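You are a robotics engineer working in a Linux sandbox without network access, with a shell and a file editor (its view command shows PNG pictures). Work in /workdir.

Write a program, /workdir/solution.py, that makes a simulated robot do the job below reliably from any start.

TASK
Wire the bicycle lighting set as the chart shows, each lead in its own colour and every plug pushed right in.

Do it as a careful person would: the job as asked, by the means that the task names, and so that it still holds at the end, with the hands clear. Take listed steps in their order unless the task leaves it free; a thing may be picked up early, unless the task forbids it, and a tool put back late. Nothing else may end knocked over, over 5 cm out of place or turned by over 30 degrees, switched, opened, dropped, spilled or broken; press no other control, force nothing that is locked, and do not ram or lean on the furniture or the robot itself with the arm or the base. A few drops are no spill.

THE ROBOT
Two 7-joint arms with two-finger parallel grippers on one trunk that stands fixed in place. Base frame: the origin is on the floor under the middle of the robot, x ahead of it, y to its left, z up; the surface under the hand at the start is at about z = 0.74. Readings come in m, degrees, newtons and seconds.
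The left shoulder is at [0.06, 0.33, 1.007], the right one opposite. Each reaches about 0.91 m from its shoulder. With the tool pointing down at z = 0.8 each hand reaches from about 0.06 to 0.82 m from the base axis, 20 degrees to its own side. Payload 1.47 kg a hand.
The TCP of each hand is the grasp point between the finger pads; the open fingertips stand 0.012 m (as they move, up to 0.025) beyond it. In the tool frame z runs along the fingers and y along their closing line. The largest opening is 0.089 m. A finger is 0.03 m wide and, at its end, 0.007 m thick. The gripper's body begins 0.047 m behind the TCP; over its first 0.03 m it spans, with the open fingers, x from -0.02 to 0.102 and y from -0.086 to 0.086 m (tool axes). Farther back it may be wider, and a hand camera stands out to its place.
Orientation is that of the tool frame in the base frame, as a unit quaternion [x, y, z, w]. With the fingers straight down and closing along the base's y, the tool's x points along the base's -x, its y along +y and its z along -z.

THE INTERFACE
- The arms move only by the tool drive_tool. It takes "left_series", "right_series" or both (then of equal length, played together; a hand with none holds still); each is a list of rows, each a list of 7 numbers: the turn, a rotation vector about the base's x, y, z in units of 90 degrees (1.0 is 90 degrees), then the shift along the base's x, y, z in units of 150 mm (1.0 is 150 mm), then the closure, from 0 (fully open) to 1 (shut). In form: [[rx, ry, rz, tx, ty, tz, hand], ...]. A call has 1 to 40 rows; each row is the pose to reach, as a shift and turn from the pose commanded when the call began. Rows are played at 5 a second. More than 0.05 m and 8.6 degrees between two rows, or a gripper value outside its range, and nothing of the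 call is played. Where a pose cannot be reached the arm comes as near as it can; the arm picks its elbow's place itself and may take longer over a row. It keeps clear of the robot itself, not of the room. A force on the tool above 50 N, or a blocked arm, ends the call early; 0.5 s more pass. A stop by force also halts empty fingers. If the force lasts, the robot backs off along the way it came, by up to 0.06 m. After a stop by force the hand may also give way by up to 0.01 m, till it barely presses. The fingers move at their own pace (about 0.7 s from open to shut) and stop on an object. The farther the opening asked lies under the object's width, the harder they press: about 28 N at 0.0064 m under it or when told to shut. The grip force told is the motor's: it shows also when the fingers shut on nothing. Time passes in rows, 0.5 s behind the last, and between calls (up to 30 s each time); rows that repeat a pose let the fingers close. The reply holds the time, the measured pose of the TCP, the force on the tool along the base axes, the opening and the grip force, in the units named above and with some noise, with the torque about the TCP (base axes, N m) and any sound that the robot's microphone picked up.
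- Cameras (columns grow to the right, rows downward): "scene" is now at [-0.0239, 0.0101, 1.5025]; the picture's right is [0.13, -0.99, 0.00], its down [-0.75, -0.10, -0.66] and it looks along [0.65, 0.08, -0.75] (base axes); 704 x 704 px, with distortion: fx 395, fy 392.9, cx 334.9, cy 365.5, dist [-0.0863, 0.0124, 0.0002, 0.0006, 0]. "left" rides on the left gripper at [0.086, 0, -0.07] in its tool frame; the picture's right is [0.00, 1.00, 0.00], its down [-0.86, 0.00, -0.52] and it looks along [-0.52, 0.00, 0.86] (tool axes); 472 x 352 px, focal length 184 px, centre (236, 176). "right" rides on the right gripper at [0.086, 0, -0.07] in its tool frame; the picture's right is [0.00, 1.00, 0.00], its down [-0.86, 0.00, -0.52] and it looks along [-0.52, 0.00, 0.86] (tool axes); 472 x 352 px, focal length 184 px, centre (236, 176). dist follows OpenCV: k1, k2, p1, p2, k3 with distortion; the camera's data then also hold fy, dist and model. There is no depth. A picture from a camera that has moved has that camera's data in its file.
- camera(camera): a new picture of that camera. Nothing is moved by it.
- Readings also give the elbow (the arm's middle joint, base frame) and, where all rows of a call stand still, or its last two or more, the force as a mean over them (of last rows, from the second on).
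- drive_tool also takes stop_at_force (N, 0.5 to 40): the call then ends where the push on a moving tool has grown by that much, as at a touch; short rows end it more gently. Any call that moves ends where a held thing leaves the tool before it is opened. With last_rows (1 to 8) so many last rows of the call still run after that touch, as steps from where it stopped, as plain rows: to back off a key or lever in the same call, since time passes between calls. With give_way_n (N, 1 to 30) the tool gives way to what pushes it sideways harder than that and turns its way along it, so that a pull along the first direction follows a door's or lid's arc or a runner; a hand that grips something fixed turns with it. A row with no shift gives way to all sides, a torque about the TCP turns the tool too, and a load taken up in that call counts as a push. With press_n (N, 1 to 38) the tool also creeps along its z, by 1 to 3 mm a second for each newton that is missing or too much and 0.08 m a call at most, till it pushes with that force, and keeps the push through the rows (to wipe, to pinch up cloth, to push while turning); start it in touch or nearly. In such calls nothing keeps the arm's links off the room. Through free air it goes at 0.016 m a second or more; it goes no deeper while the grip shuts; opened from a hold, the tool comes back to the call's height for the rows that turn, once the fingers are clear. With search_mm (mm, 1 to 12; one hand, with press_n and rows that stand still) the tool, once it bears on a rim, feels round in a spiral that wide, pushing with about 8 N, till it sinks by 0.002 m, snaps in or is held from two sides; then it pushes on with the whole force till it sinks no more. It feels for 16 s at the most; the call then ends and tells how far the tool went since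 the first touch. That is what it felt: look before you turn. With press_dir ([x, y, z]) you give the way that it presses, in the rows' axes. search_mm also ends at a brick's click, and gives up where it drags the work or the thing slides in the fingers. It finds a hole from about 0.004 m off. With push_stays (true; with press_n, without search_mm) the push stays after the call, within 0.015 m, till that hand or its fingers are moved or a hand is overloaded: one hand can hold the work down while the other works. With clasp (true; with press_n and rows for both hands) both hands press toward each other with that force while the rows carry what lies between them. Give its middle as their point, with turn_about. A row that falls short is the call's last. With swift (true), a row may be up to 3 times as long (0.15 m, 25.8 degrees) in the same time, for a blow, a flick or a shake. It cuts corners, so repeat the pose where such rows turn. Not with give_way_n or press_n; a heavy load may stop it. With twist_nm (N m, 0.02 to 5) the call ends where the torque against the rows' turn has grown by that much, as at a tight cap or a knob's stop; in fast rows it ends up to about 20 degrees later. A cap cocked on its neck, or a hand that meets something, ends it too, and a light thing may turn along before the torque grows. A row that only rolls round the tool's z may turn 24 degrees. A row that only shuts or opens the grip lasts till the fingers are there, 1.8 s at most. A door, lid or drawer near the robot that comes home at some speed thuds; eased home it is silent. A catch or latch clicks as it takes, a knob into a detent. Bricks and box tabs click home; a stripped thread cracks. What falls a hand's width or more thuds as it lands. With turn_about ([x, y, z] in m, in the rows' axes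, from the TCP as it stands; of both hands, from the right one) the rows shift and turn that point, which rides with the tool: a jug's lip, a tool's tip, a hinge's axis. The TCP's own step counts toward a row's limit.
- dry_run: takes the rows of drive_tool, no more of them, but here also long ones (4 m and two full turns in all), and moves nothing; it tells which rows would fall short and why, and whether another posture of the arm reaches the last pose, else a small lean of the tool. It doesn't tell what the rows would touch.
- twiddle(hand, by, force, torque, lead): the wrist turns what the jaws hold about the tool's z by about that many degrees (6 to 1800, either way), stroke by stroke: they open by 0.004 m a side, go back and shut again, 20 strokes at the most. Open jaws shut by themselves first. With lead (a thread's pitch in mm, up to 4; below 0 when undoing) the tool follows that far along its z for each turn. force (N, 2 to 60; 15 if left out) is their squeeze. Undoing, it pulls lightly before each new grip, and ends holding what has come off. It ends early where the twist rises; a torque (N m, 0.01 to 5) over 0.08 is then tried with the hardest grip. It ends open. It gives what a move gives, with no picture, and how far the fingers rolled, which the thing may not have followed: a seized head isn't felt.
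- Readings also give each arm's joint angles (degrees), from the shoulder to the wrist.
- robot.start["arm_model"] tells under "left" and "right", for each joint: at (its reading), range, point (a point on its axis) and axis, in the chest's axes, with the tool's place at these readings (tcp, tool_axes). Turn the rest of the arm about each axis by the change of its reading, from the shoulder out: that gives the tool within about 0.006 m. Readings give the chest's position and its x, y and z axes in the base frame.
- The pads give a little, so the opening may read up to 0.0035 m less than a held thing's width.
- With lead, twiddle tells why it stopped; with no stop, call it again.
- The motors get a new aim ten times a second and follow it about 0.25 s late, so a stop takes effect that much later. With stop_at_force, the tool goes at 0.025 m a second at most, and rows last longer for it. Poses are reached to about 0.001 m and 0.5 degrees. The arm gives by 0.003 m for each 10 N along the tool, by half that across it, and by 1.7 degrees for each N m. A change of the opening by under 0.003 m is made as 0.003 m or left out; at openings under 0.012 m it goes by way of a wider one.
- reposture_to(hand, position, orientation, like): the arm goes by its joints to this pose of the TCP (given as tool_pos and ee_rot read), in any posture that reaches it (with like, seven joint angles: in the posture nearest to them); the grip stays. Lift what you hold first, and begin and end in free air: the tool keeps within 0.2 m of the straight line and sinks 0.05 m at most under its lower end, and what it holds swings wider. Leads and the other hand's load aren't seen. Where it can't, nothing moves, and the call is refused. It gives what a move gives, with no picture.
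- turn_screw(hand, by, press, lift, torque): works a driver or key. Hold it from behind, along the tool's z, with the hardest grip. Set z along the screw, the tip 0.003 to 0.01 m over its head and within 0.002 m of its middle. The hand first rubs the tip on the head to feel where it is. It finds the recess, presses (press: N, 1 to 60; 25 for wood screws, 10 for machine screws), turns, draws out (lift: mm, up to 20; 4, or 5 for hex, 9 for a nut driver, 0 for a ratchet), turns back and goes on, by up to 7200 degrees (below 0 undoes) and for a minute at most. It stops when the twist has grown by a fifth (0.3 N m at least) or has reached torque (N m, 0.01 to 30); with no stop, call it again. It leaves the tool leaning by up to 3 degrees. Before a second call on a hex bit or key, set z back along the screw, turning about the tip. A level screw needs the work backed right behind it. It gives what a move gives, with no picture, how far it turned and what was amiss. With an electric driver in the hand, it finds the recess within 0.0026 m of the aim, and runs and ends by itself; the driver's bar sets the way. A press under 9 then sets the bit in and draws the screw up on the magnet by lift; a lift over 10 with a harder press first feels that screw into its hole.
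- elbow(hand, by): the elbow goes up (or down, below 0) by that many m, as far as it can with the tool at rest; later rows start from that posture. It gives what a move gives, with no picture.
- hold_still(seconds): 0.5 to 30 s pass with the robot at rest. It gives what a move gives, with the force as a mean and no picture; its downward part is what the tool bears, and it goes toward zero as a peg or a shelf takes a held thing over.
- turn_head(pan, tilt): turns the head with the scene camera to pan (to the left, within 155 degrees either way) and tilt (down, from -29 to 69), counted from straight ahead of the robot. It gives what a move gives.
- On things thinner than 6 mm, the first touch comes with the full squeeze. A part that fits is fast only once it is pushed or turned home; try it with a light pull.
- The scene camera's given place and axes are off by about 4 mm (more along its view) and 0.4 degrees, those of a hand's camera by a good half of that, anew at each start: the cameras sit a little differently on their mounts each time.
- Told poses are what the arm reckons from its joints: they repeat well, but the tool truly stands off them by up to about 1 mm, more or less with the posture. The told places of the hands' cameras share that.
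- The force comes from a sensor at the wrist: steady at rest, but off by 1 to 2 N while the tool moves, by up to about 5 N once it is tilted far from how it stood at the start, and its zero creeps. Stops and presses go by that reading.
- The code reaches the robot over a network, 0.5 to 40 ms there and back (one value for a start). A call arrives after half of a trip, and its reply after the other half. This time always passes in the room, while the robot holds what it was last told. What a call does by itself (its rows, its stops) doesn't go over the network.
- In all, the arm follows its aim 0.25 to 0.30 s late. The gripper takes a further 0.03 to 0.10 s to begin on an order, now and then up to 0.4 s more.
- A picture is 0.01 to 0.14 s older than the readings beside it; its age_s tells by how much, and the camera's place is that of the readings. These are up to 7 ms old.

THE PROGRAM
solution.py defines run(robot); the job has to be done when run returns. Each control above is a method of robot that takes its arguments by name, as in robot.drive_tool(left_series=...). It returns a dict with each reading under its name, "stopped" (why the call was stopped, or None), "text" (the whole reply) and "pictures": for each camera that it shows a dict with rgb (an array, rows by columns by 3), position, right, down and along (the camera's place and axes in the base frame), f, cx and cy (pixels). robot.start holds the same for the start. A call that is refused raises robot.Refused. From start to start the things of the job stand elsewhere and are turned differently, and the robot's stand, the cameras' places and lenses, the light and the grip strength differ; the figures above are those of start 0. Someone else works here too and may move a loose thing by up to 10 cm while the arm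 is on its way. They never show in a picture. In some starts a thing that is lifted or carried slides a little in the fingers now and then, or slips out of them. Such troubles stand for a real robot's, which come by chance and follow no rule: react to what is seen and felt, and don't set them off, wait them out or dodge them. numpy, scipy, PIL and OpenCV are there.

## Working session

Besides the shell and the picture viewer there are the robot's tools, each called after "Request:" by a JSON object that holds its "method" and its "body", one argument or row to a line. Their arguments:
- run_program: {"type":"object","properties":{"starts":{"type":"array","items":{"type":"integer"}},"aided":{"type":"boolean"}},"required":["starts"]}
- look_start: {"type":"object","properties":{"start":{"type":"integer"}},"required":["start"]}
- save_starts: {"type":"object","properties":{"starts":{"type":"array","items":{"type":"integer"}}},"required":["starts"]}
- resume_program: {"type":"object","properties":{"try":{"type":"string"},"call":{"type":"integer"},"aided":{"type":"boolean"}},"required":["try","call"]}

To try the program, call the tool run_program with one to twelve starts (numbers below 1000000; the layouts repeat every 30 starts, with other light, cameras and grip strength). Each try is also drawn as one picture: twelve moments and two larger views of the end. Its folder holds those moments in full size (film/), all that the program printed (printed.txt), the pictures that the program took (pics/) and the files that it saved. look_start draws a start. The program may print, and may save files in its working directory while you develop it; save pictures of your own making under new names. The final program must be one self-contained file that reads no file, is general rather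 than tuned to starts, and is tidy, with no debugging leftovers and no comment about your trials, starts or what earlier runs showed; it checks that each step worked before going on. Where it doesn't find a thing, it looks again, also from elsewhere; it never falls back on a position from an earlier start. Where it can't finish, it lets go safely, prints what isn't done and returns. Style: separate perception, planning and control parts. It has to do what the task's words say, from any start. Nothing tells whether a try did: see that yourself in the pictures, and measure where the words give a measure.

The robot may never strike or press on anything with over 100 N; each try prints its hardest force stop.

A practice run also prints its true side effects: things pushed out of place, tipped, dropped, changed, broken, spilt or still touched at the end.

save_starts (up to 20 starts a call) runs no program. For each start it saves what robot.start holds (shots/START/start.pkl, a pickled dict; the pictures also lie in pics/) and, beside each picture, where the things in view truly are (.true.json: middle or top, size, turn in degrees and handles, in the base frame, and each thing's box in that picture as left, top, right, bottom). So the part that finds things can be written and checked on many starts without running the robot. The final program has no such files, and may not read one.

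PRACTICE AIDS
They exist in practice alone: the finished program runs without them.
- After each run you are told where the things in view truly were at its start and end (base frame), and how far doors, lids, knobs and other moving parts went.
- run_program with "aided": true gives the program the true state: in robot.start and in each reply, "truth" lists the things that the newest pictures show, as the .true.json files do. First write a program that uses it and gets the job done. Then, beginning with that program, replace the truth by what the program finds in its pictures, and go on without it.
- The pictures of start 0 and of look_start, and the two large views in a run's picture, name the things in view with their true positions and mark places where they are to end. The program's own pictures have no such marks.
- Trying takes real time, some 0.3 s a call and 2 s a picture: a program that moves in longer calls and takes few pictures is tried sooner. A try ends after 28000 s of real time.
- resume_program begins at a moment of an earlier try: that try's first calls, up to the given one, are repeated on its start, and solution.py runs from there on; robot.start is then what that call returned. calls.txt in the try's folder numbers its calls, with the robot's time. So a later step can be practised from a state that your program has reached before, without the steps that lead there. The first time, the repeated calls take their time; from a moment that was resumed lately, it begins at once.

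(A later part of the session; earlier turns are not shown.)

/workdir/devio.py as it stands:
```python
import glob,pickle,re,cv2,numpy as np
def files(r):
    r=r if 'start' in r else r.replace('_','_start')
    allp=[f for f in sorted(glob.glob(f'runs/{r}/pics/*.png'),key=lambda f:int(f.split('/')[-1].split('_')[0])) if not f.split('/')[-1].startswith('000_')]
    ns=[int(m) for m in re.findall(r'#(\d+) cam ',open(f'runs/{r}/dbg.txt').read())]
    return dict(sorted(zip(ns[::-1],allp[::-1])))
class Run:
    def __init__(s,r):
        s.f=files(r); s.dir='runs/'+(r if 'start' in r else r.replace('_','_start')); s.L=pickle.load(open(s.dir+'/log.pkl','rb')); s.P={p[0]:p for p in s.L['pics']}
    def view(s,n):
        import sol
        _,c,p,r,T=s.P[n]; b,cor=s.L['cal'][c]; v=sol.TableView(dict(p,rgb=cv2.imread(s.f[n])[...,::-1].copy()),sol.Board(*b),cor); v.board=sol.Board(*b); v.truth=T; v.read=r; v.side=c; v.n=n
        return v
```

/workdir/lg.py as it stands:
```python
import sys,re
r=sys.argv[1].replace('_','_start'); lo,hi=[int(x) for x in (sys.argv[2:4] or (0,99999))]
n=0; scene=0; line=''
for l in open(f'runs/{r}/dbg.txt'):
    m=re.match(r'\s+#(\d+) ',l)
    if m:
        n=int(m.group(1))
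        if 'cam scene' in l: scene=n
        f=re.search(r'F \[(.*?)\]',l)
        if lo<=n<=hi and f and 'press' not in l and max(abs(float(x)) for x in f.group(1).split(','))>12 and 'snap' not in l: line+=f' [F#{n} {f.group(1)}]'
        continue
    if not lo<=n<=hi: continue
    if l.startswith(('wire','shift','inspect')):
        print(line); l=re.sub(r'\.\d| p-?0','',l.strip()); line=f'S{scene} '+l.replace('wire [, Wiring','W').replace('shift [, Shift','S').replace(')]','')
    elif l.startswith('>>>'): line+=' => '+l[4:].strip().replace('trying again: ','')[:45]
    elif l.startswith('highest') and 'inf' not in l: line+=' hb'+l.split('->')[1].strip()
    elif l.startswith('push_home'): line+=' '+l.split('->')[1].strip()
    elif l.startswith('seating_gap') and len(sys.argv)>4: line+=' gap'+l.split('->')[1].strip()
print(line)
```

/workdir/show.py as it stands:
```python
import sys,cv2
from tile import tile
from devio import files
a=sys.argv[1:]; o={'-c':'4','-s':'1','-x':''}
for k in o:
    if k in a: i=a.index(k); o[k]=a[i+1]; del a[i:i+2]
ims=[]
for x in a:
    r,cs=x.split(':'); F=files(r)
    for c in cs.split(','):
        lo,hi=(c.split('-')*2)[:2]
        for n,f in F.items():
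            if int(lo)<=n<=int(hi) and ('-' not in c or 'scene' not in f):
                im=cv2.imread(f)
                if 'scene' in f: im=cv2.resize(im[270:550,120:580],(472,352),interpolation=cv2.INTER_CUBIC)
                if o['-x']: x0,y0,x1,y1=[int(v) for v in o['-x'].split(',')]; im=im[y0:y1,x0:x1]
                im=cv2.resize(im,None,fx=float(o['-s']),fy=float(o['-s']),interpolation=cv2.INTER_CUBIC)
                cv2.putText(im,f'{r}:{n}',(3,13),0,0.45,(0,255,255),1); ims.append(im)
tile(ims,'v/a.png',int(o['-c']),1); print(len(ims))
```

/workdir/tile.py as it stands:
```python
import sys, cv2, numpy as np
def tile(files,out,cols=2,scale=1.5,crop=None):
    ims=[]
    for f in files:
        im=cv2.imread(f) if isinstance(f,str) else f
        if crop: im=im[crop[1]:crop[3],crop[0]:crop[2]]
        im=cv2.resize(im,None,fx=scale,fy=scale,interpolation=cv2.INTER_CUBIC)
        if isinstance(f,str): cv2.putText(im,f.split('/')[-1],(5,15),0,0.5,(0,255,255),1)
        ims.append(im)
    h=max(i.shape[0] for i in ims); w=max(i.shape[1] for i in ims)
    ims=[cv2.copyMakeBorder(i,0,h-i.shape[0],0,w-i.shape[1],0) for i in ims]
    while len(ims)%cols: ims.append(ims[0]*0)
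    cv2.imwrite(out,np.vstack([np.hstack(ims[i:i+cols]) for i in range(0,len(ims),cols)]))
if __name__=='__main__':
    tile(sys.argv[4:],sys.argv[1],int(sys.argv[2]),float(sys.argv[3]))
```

View /workdir/v/a.png

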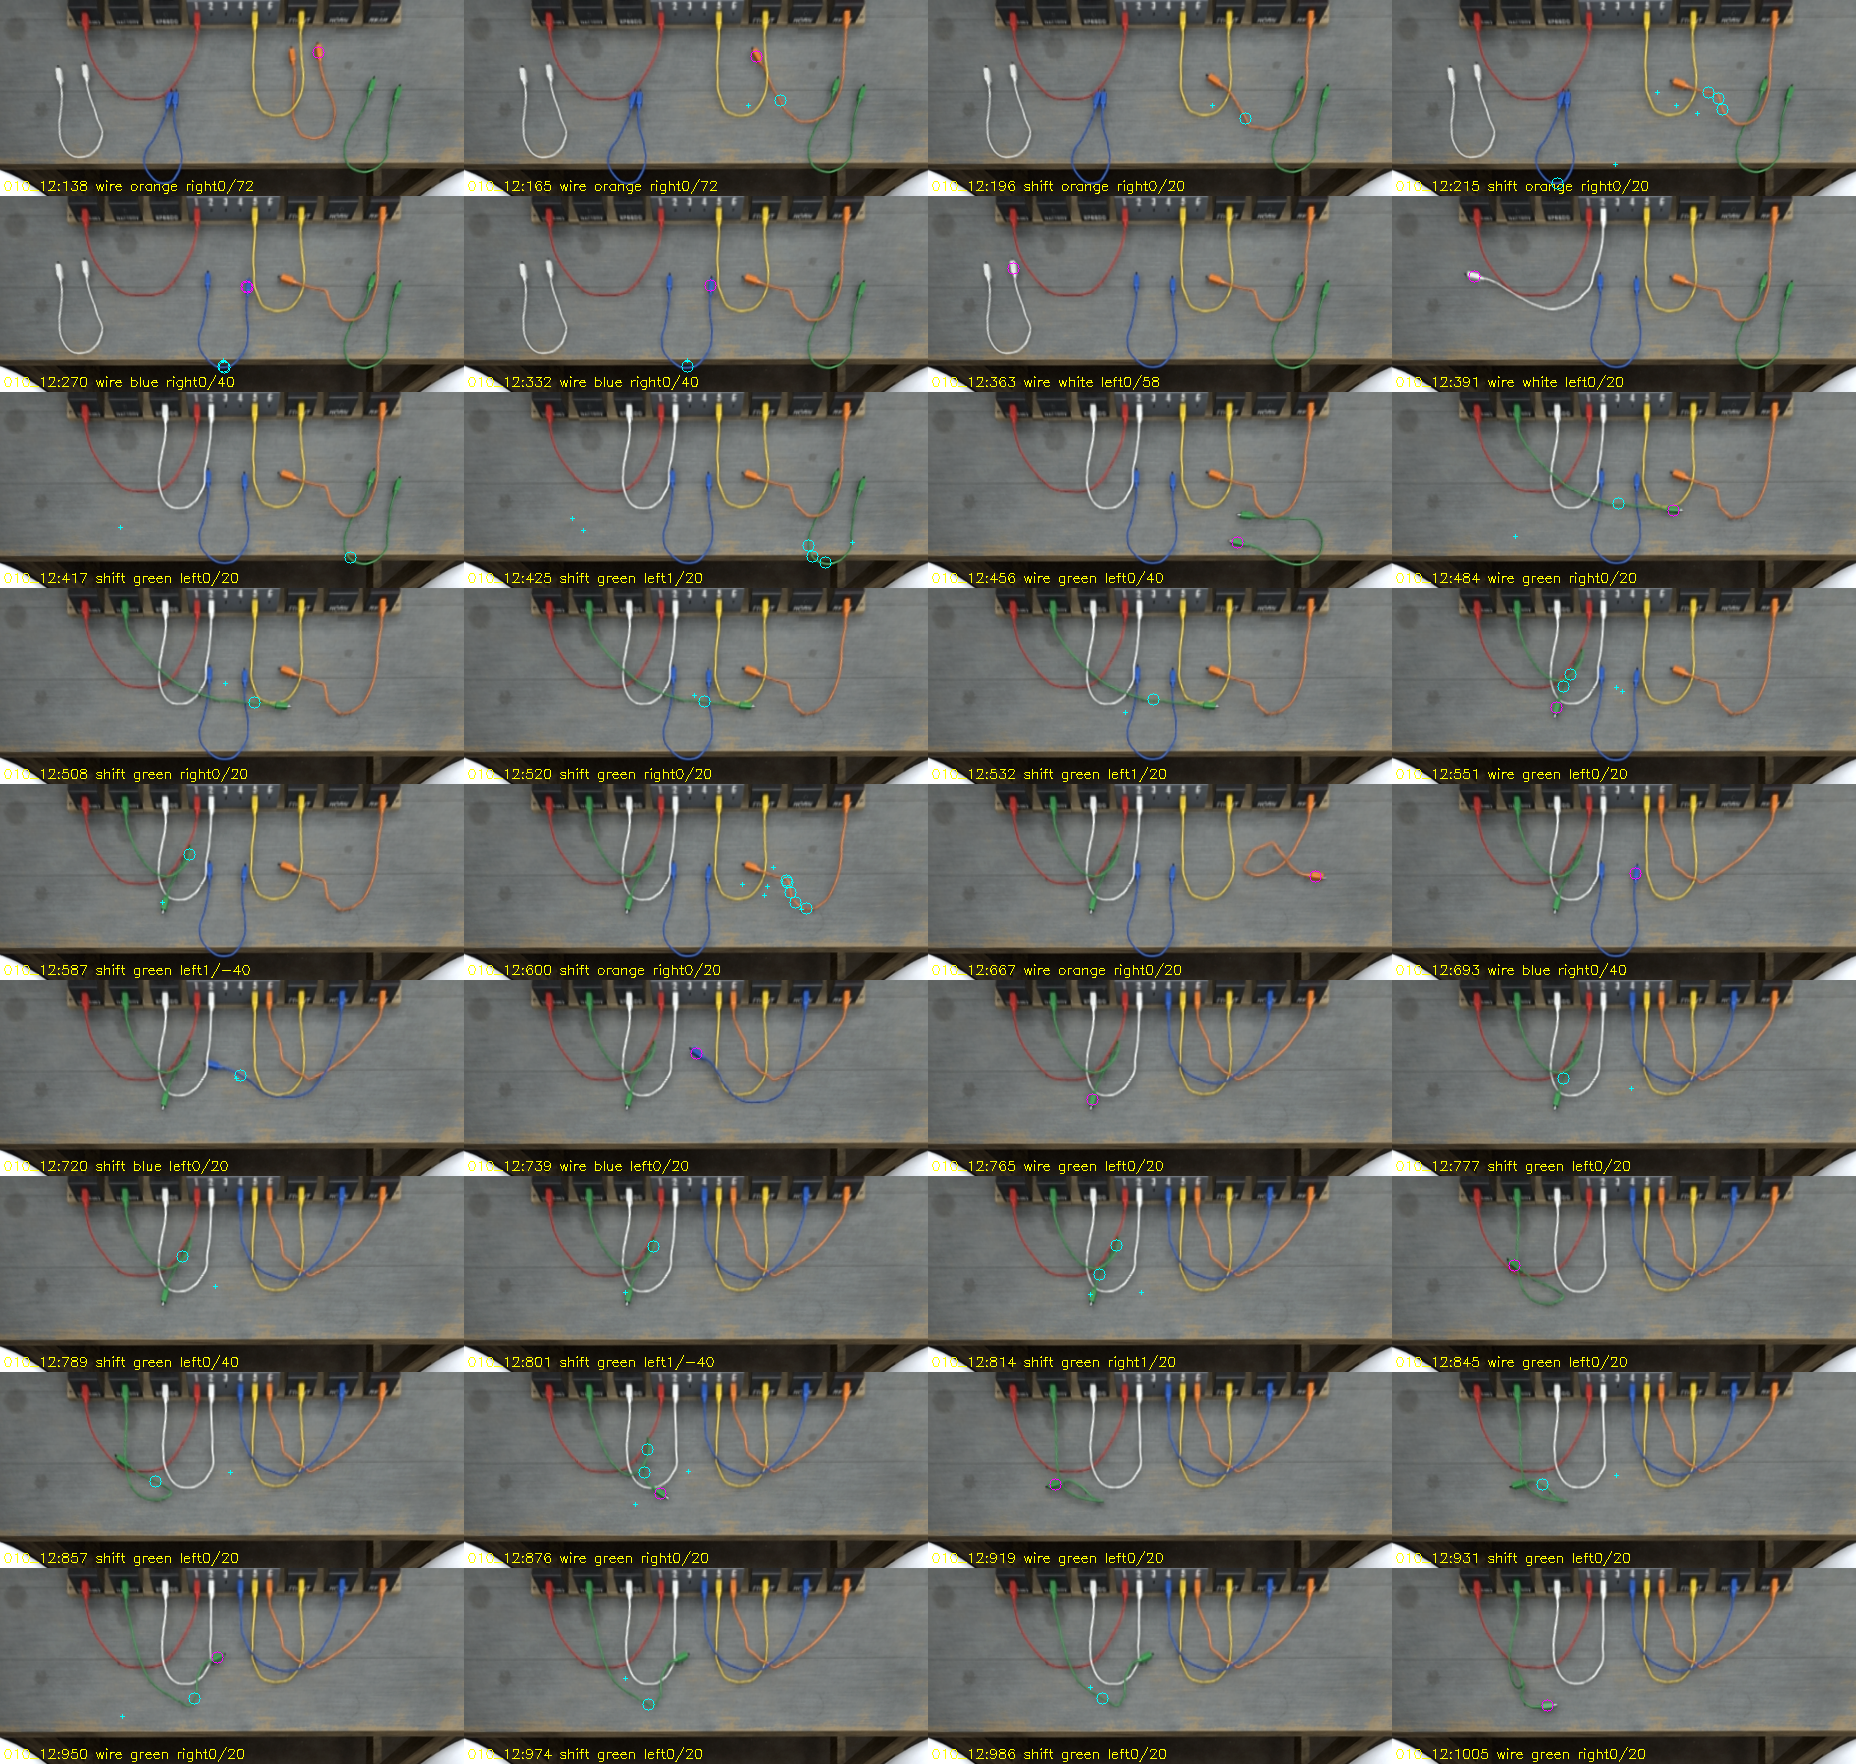

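```bash
cd /workdir && python show.py 010_12:166-176,271-281,485-495,552-562,846-856,877-887,920-930,951-961,216-226,601-611 -c 6 -s 1.4 -x 126,60,346,250
```

```text
30
```

View /workdir/v/a.png

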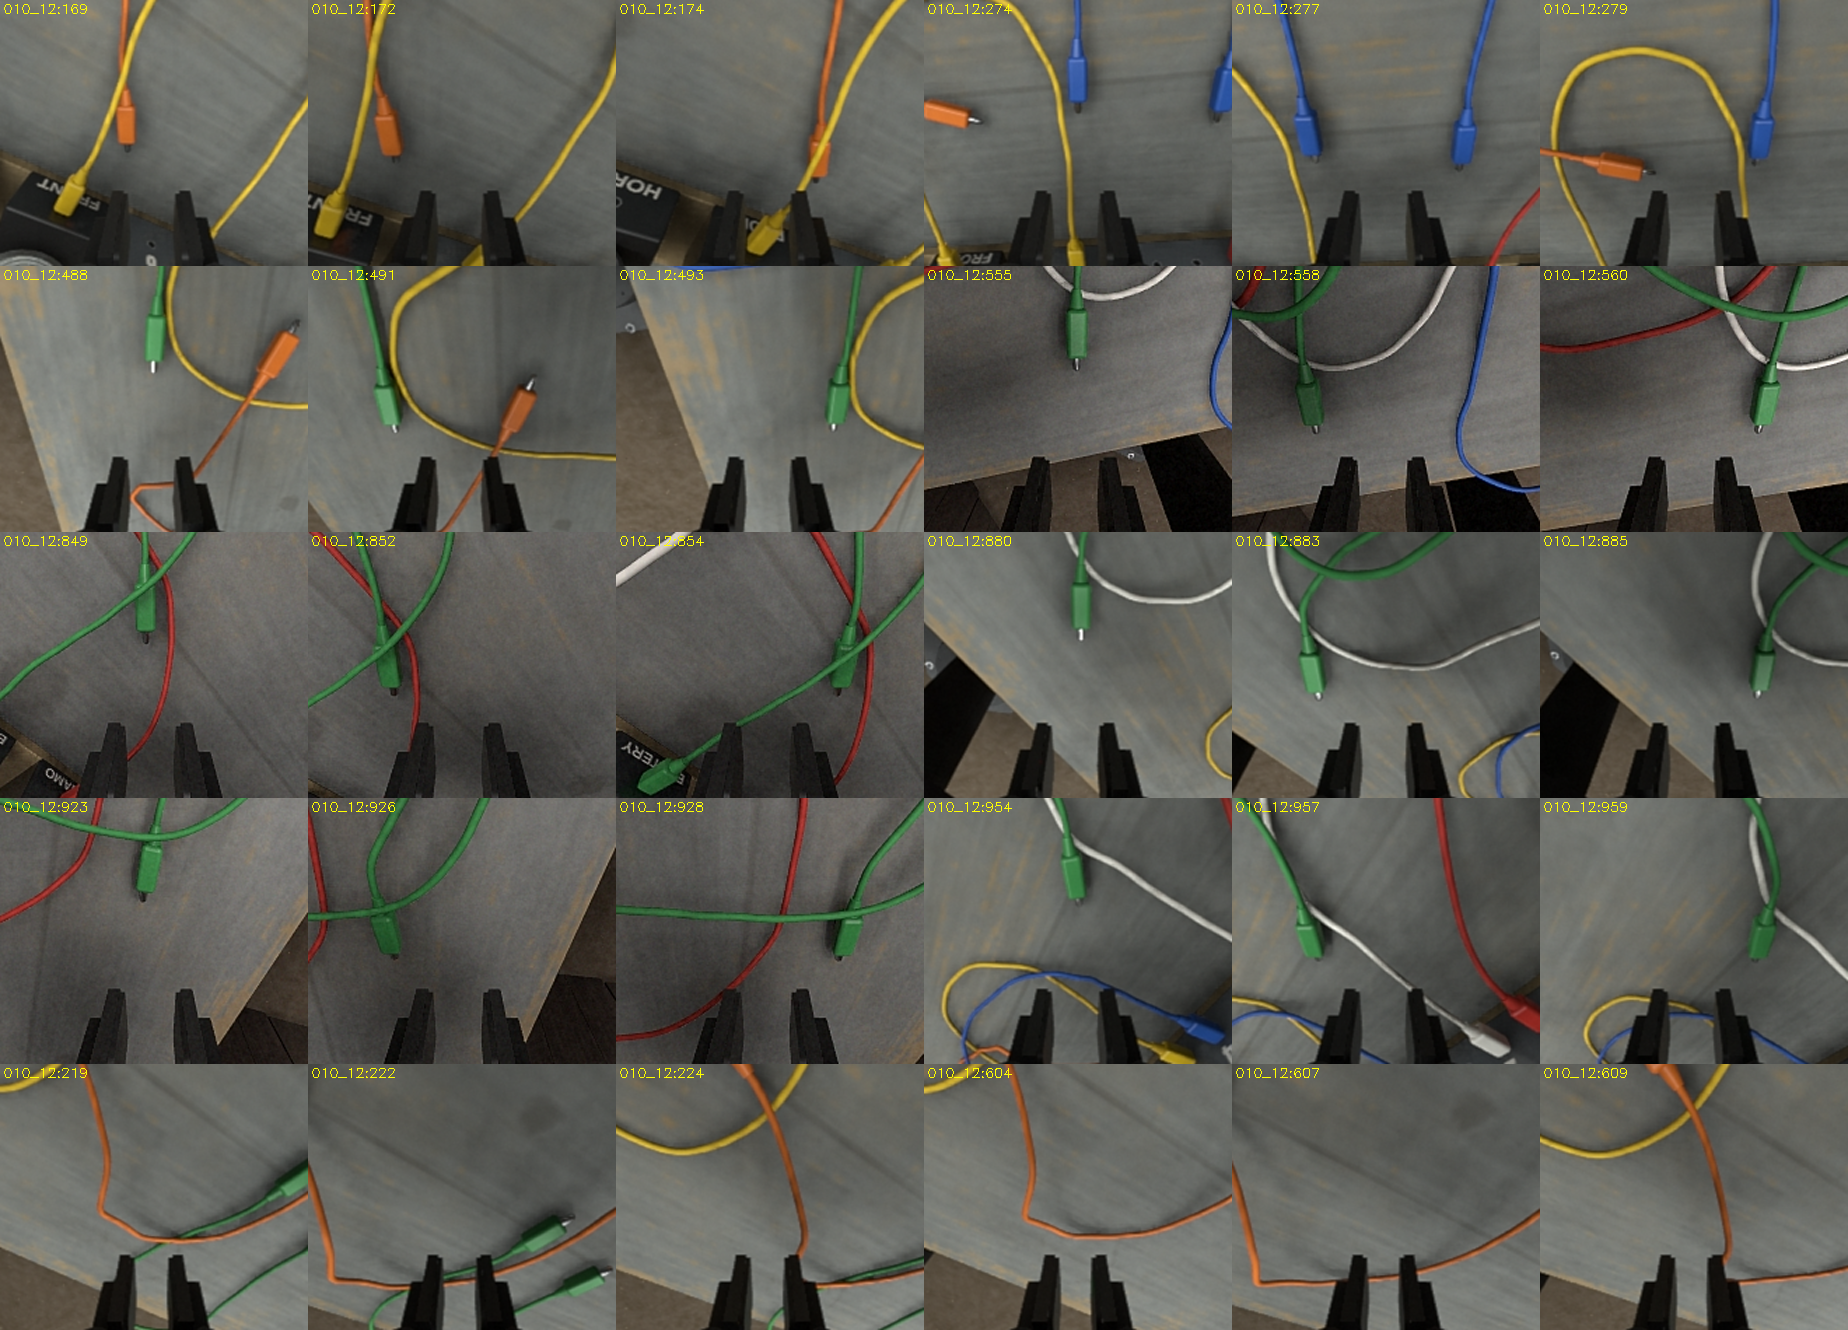

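```bash
cd /workdir && python lg.py 010_2 | cut -c1-200 | sed -n '2,34p'; python scenes.py 010_2:30-640
```

```text
S33 S(yellow left0/20 (347,-152,742 y149) top (519,-69,1019 y131) end (330,-69,773 y131)
S52 W(yellow, right0/20, (499,-123,746 y-22), 9 True short [-0.4  0.6  0. ] => yellow plug is in
S79 S(yellow left0/20 (431,-95,744 y3) top (569,-54,902 y-9) end (453,-54,773 y-9)
S97 W(yellow, left0/20, (540,-51,746 y10), 7 => something lies in the way of the yellow plug
S109 S(yellow left0/20 (454,-57,744 y6) top (570,-54,908 y-9) end (447,-54,773 y-9)
S127 W(yellow, left0/20, (531,-57,746 y3), 7 => something lies in the way of the yellow plug
S139 S(yellow left0/20 (449,-56,744 y9) top (570,-54,908 y-9) end (447,-54,773 y-9)
S158 S(orange right0/40 (295,-130,742 y-109) top (535,-472,1028 y-112) end (312,-389,773 y-112)
S177 W(orange, right0/58, (505,-412,746 y-23), 8 [F#197 -12.7, -4.0, 3.1] True short [-0.6  1.   0.9] => orange plug is in
S205 W(orange, right0/72, (456,-410,746 y-78), 11 True short [ 0.6  0.7 -0.2] => orange plug is in
S231 S(blue right0/20 (305,83,742 y-27) top (476,144,1028 y-109) end (289,301,773 y-109)
S250 W(blue, right0/58, (391,129,746 y-53), 10 True short [0.7 0.9 0.2] => blue plug is in
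S277 W(blue, left0/20, (436,79,746 y87), 6 [F#296 -13.6, 2.7, 2.7] True short [0.7 0.1 0.8] => blue plug is in
S305 S(red left0/20 (375,-39,742 y82) top (548,117,1015 y33) end (352,157,773 y33)
S324 W(red, left0/72, (542,176,746 y13), 0 True short [-0.2 -0.4  0.3] => red plug is in
S351 W(red, right0/20, (480,45,746 y-73), 3 [F#371 -14.0, -7.8, 4.2] True short [0.3 0.6 0.9] => red plug is in
S379 W(white, left0/72, (488,357,746 y-5), 4 True short [-0.1  0.1  0.2] => white plug is in
S405 W(white, left0/20, (488,375,746 y75), 2 True short [ 0.9  0.  -0.1] => white plug is in
S431 S(green left1/20 (329,-261,742 y-111) top (538,245,1028 y-92) end (329,245,773 y-92)
S450 W(green, left0/20, (521,203,746 y5), 5 True short [-0.4  0.1  0. ] => green plug is in
S475 W(green, left0/58, (529,265,746 y44), 1 True short [-0.9 -0.1  1.2] => green plug is in
S502 S(yellow left0/20 (396,-85,742 y28) top (433,-24,947 y71) end (338,-187,773 y71)
S521 S(yellow left0/20 (437,-164,743 y120) top (480,5,908 y-9) end (357,5,773 y-9) => the yellow cord isn't where it was seen
S533 S(yellow left0/20 (445,-140,746 y112) top (480,-9,919 y-8) end (345,-9,773 y-8) => the yellow cord isn't where it was seen
S545 S(yellow right0/20 (441,-136,746 y-65) top (480,-9,913 y-188) end (351,-9,773 y-188) hb0.78 => something lies close to the yellow cord
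S557 S(yellow right0/20 (421,-196,742 y-149) top (497,-210,985 y-169) end (372,-175,773 y-169) hb0.76 => something lies close to the yellow cord
S569 S(yellow left1/20 (442,-169,744 y-124) top (475,8,955 y-146) end (328,-77,773 y-146) => the yellow cord isn't where it was seen
S581 S(yellow right0/20 (369,-204,742 y-177) top (496,-50,917 y-34) end (455,-285,773 y-34) => the yellow cord isn't where it was seen
S593 S(yellow right0/20 (371,-189,742 y-178) top (490,-49,904 y-17) end (490,-291,773 y-17) => the yellow cord isn't where it was seen
S605 S(yellow right0/20 (445,-165,743 y-129) top (487,13,950 y-128) end (343,-108,773 y-128) => the yellow cord isn't where it was seen
S617 S(yellow right0/20 (401,-178,742 y-174) top (500,-222,983 y-206) end (440,-10,773 y-206) => something lies close to the yellow cord
S629 S(yellow left0/20 (446,-107,746 y114) top (480,-9,919 y-8) end (345,-9,773 y-8) hb0.768 => something lies close to the yellow cord
S641 S(yellow right1/20 (371,-170,742 y174) top (498,-312,846 y182) end (434,-85,773 y182) => the yellow cord isn't where it was seen
30
```

View /workdir/v/a.png

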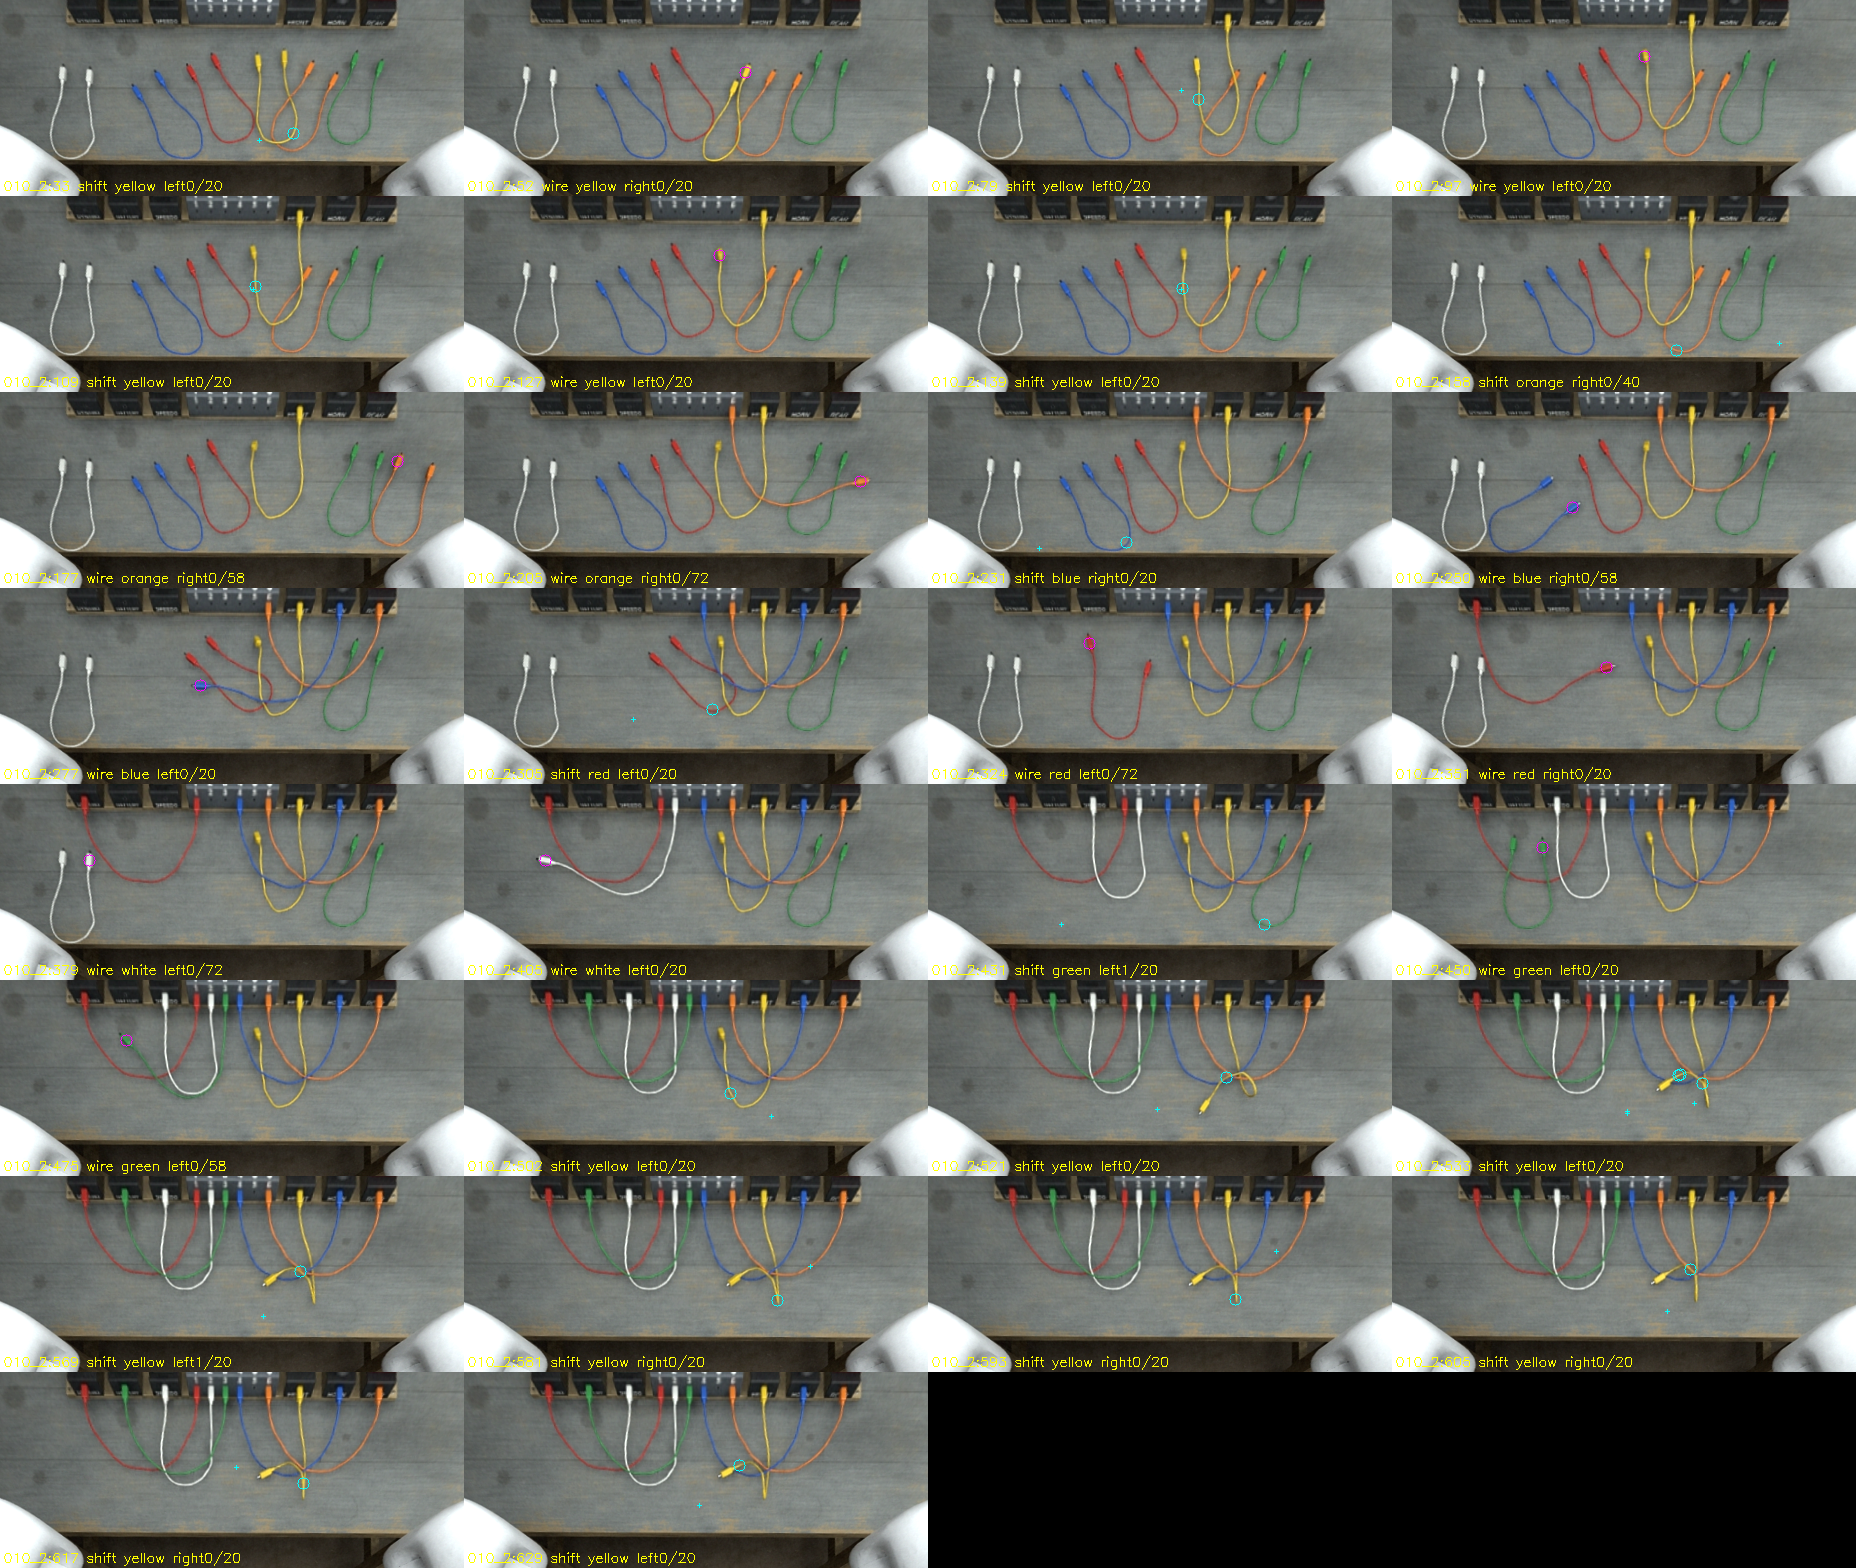

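```bash
cd /workdir && grep -E "measure_plug" runs/010_start2/dbg.txt | sed -n 1,4p | cut -c1-220; python lg.py 010_4 | cut -c1-220 | sed -n '2,60p'; python scenes.py 010_4:30-1100
```

```text
measure_plug [[V56, V59, V61], yellow, (499.5,-123.9,746.5 y-23.5 p0.0)] -> (499.7,-123.6,746.5 y-22.9 p0.0) TRUTH err [0.5 0.6 0.5] yaw -22.0 tilt 90 z 0.746
measure_plug [[V101, V104, V106], yellow, (537.6,-51.2,746.5 y9.2 p0.0)] -> (536.8,-51.4,750.8 y8.2 p-21.6) TRUTH err [ 1.7 -0.7  0.4] yaw 8.0 tilt 70 z 0.751
measure_plug [[V131, V134, V136], yellow, (530.9,-57.2,746.5 y1.8 p0.0)] -> (530.5,-57.5,752.3 y2.1 p-28.4) TRUTH err [ 1.6 -0.5  0.1] yaw 1.0 tilt 63 z 0.753
measure_plug [[V181, V184, V186], orange, (508.2,-413.7,746.5 y-22.2 p0.0)] -> (507.9,-413.7,746.5 y-22.2 p0.0) 
S33 S(yellow right0/20 (491,68,742 y-151) top (629,-73,1028 y-120) end (389,-30,773 y-120)
S52 W(yellow, right0/20, (587,-8,746 y3), 7 True short [ 0.1 -0.5  0. ] => yellow plug is in
S78 W(yellow, right0/20, (580,-108,746 y-26), 9 True short [-0.2 -0.6  0. ] => yellow plug is in
S105 W(orange, right0/20, (597,-144,746 y-1), 8 True short [-0.1 -0.4  0.3] => orange plug is in
S132 W(orange, right0/58, (600,-209,746 y-29), 11 True short [-1.4 -0.6  0.3] => orange plug is in
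S159 S(blue left1/20 (416,269,742 y-97) top (582,135,1028 y-82) end (342,93,773 y-82)
S178 W(blue, right0/40, (542,86,746 y12), 10 True short [-0.4 -0.4  0.1] => blue plug is in
S203 W(blue, left0/20, (497,134,746 y81), 6 True short [ 1.1 -0.7  0.1] => blue plug is in
S229 S(red left0/20 (479,8,742 y95) top (634,264,1026 y63) end (420,264,773 y63)
S248 W(red, left0/72, (616,312,746 y13), 0 True short [-0.  -1.  -0.2] => red plug is in
S274 S(red left0/20 (500,290,742 y149) top (597,174,937 y183) end (517,174,773 y183)
S293 S(red left0/20 (481,251,742 y152) top (596,195,937 y193) end (519,168,773 y193)
S312 S(red left0/20 (554,251,743 y49) top (596,195,937 y193) end (519,168,773 y193) => the red cord isn't where it was seen
S324 S(red left0/20 (585,244,742 y41) top (597,174,937 y183) end (517,174,773 y183) => the red cord isn't where it was seen
S336 S(red left0/20 (564,223,744 y43) top (597,180,925 y197) end (530,155,773 y197) => the red cord isn't where it was seen
S348 S(white left1/20 (319,362,742 y-89) top (638,159,1028 y-92) end (428,159,773 y-92)
S367 W(white, left0/20, (627,124,746 y6), 4 True short [-0.4 -0.8  0. ] => white plug is in
S393 W(white, left0/40, (623,217,746 y11), 2 True short [-2.6 -1.   2.2] => white plug is in
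S421 S(green right1/20 (406,-351,742 y113) top (461,91,1028 y172) end (419,-148,773 y172)
S440 W(green, left0/58, (418,53,746 y77), 1 True short [ 0.3 -1.1  0.2] => green plug is in
S465 S(green left0/20 (465,186,742 y96) top (597,451,962 y199) end (448,322,773 y199)
S484 W(green, left0/20, (591,399,746 y28), 5 hb0.767 => something lies in the way of the green plug
S496 S(green left1/20 (500,307,742 y-127) top (598,159,949 y-179) end (505,159,773 y-179) hb0.747
S515 W(green, left0/72, (628,171,746 y-30), 5 True short [-0.7 -0.8  0. ] => green plug is in
S541 S(red left1/20 (593,299,742 y-148) top (556,356,943 y-288) end (502,207,773 y-288) hb0.786 => something lies close to the red cord
S553 S(red left0/20 (575,268,742 y72) top (597,165,902 y199) end (554,144,773 y199) hb0.7768 => something lies close to the red cord
S565 S(red left1/-40 (571,265,745 y-100) top (611,523,877 y-3) end (568,283,773 y-3) hb0.791 => something lies close to the red cord
S577 S(red left0/20 (571,237,746 y78) top (597,491,956 y196) end (537,272,773 y196) => the red cord isn't where it was seen
S589 S(red left0/20 (568,237,746 y88) top (597,491,956 y196) end (537,272,773 y196) hb0.79 => something lies close to the red cord
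S601 S(red left0/20 (572,264,745 y82) top (598,523,877 y177) end (568,283,773 y177) hb0.778 => something lies close to the red cord
S613 S(red left0/20 (566,236,746 y85) top (597,491,956 y196) end (537,272,773 y196) hb0.79 => something lies close to the red cord
S625 S(red left0/20 (633,272,742 y39) top (611,478,975 y36) end (571,256,773 y36) hb0.783 => something lies close to the red cord
S637 S(red left1/-40 (572,266,745 y-93) top (611,523,876 y-3) end (568,283,773 y-3) hb0.791 => something lies close to the red cord
S649 S(red left0/72 (603,268,742 y-13) top (605,494,926 y17) end (604,252,773 y17) hb0.79 => something lies close to the red cord
S661 S(red left1/-40 (568,236,746 y-96) top (622,519,938 y6) end (505,317,773 y6) hb0.782 => something lies close to the red cord
S673 S(red left0/58 (619,307,742 y3) top (597,324,961 y173) end (433,324,773 y173) hb0.782 => something lies close to the red cord
S685 S(red left0/20 (592,300,742 y38) top (579,309,943 y181) end (421,309,773 y181) hb0.75 => something lies close to the red cord
S697 S(red left1/-40 (603,267,742 y-16) top (617,536,884 y-2) end (534,310,773 y-2) hb0.791 => something lies close to the red cord
S709 S(red left0/20 (633,273,742 y40) top (596,463,976 y36) end (556,241,773 y36) hb0.783 => something lies close to the red cord
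S721 S(red left1/20 (562,333,742 y-116) top (605,569,795 y-50) end (605,352,773 y-50) => the left hand didn't get through (stopped in 
S743 W(red, left0/20, (579,491,746 y57), 3 True short [ 0.5 -1.2  0.6] => red plug is in
S743 inspect [] => all leads are in
29
```

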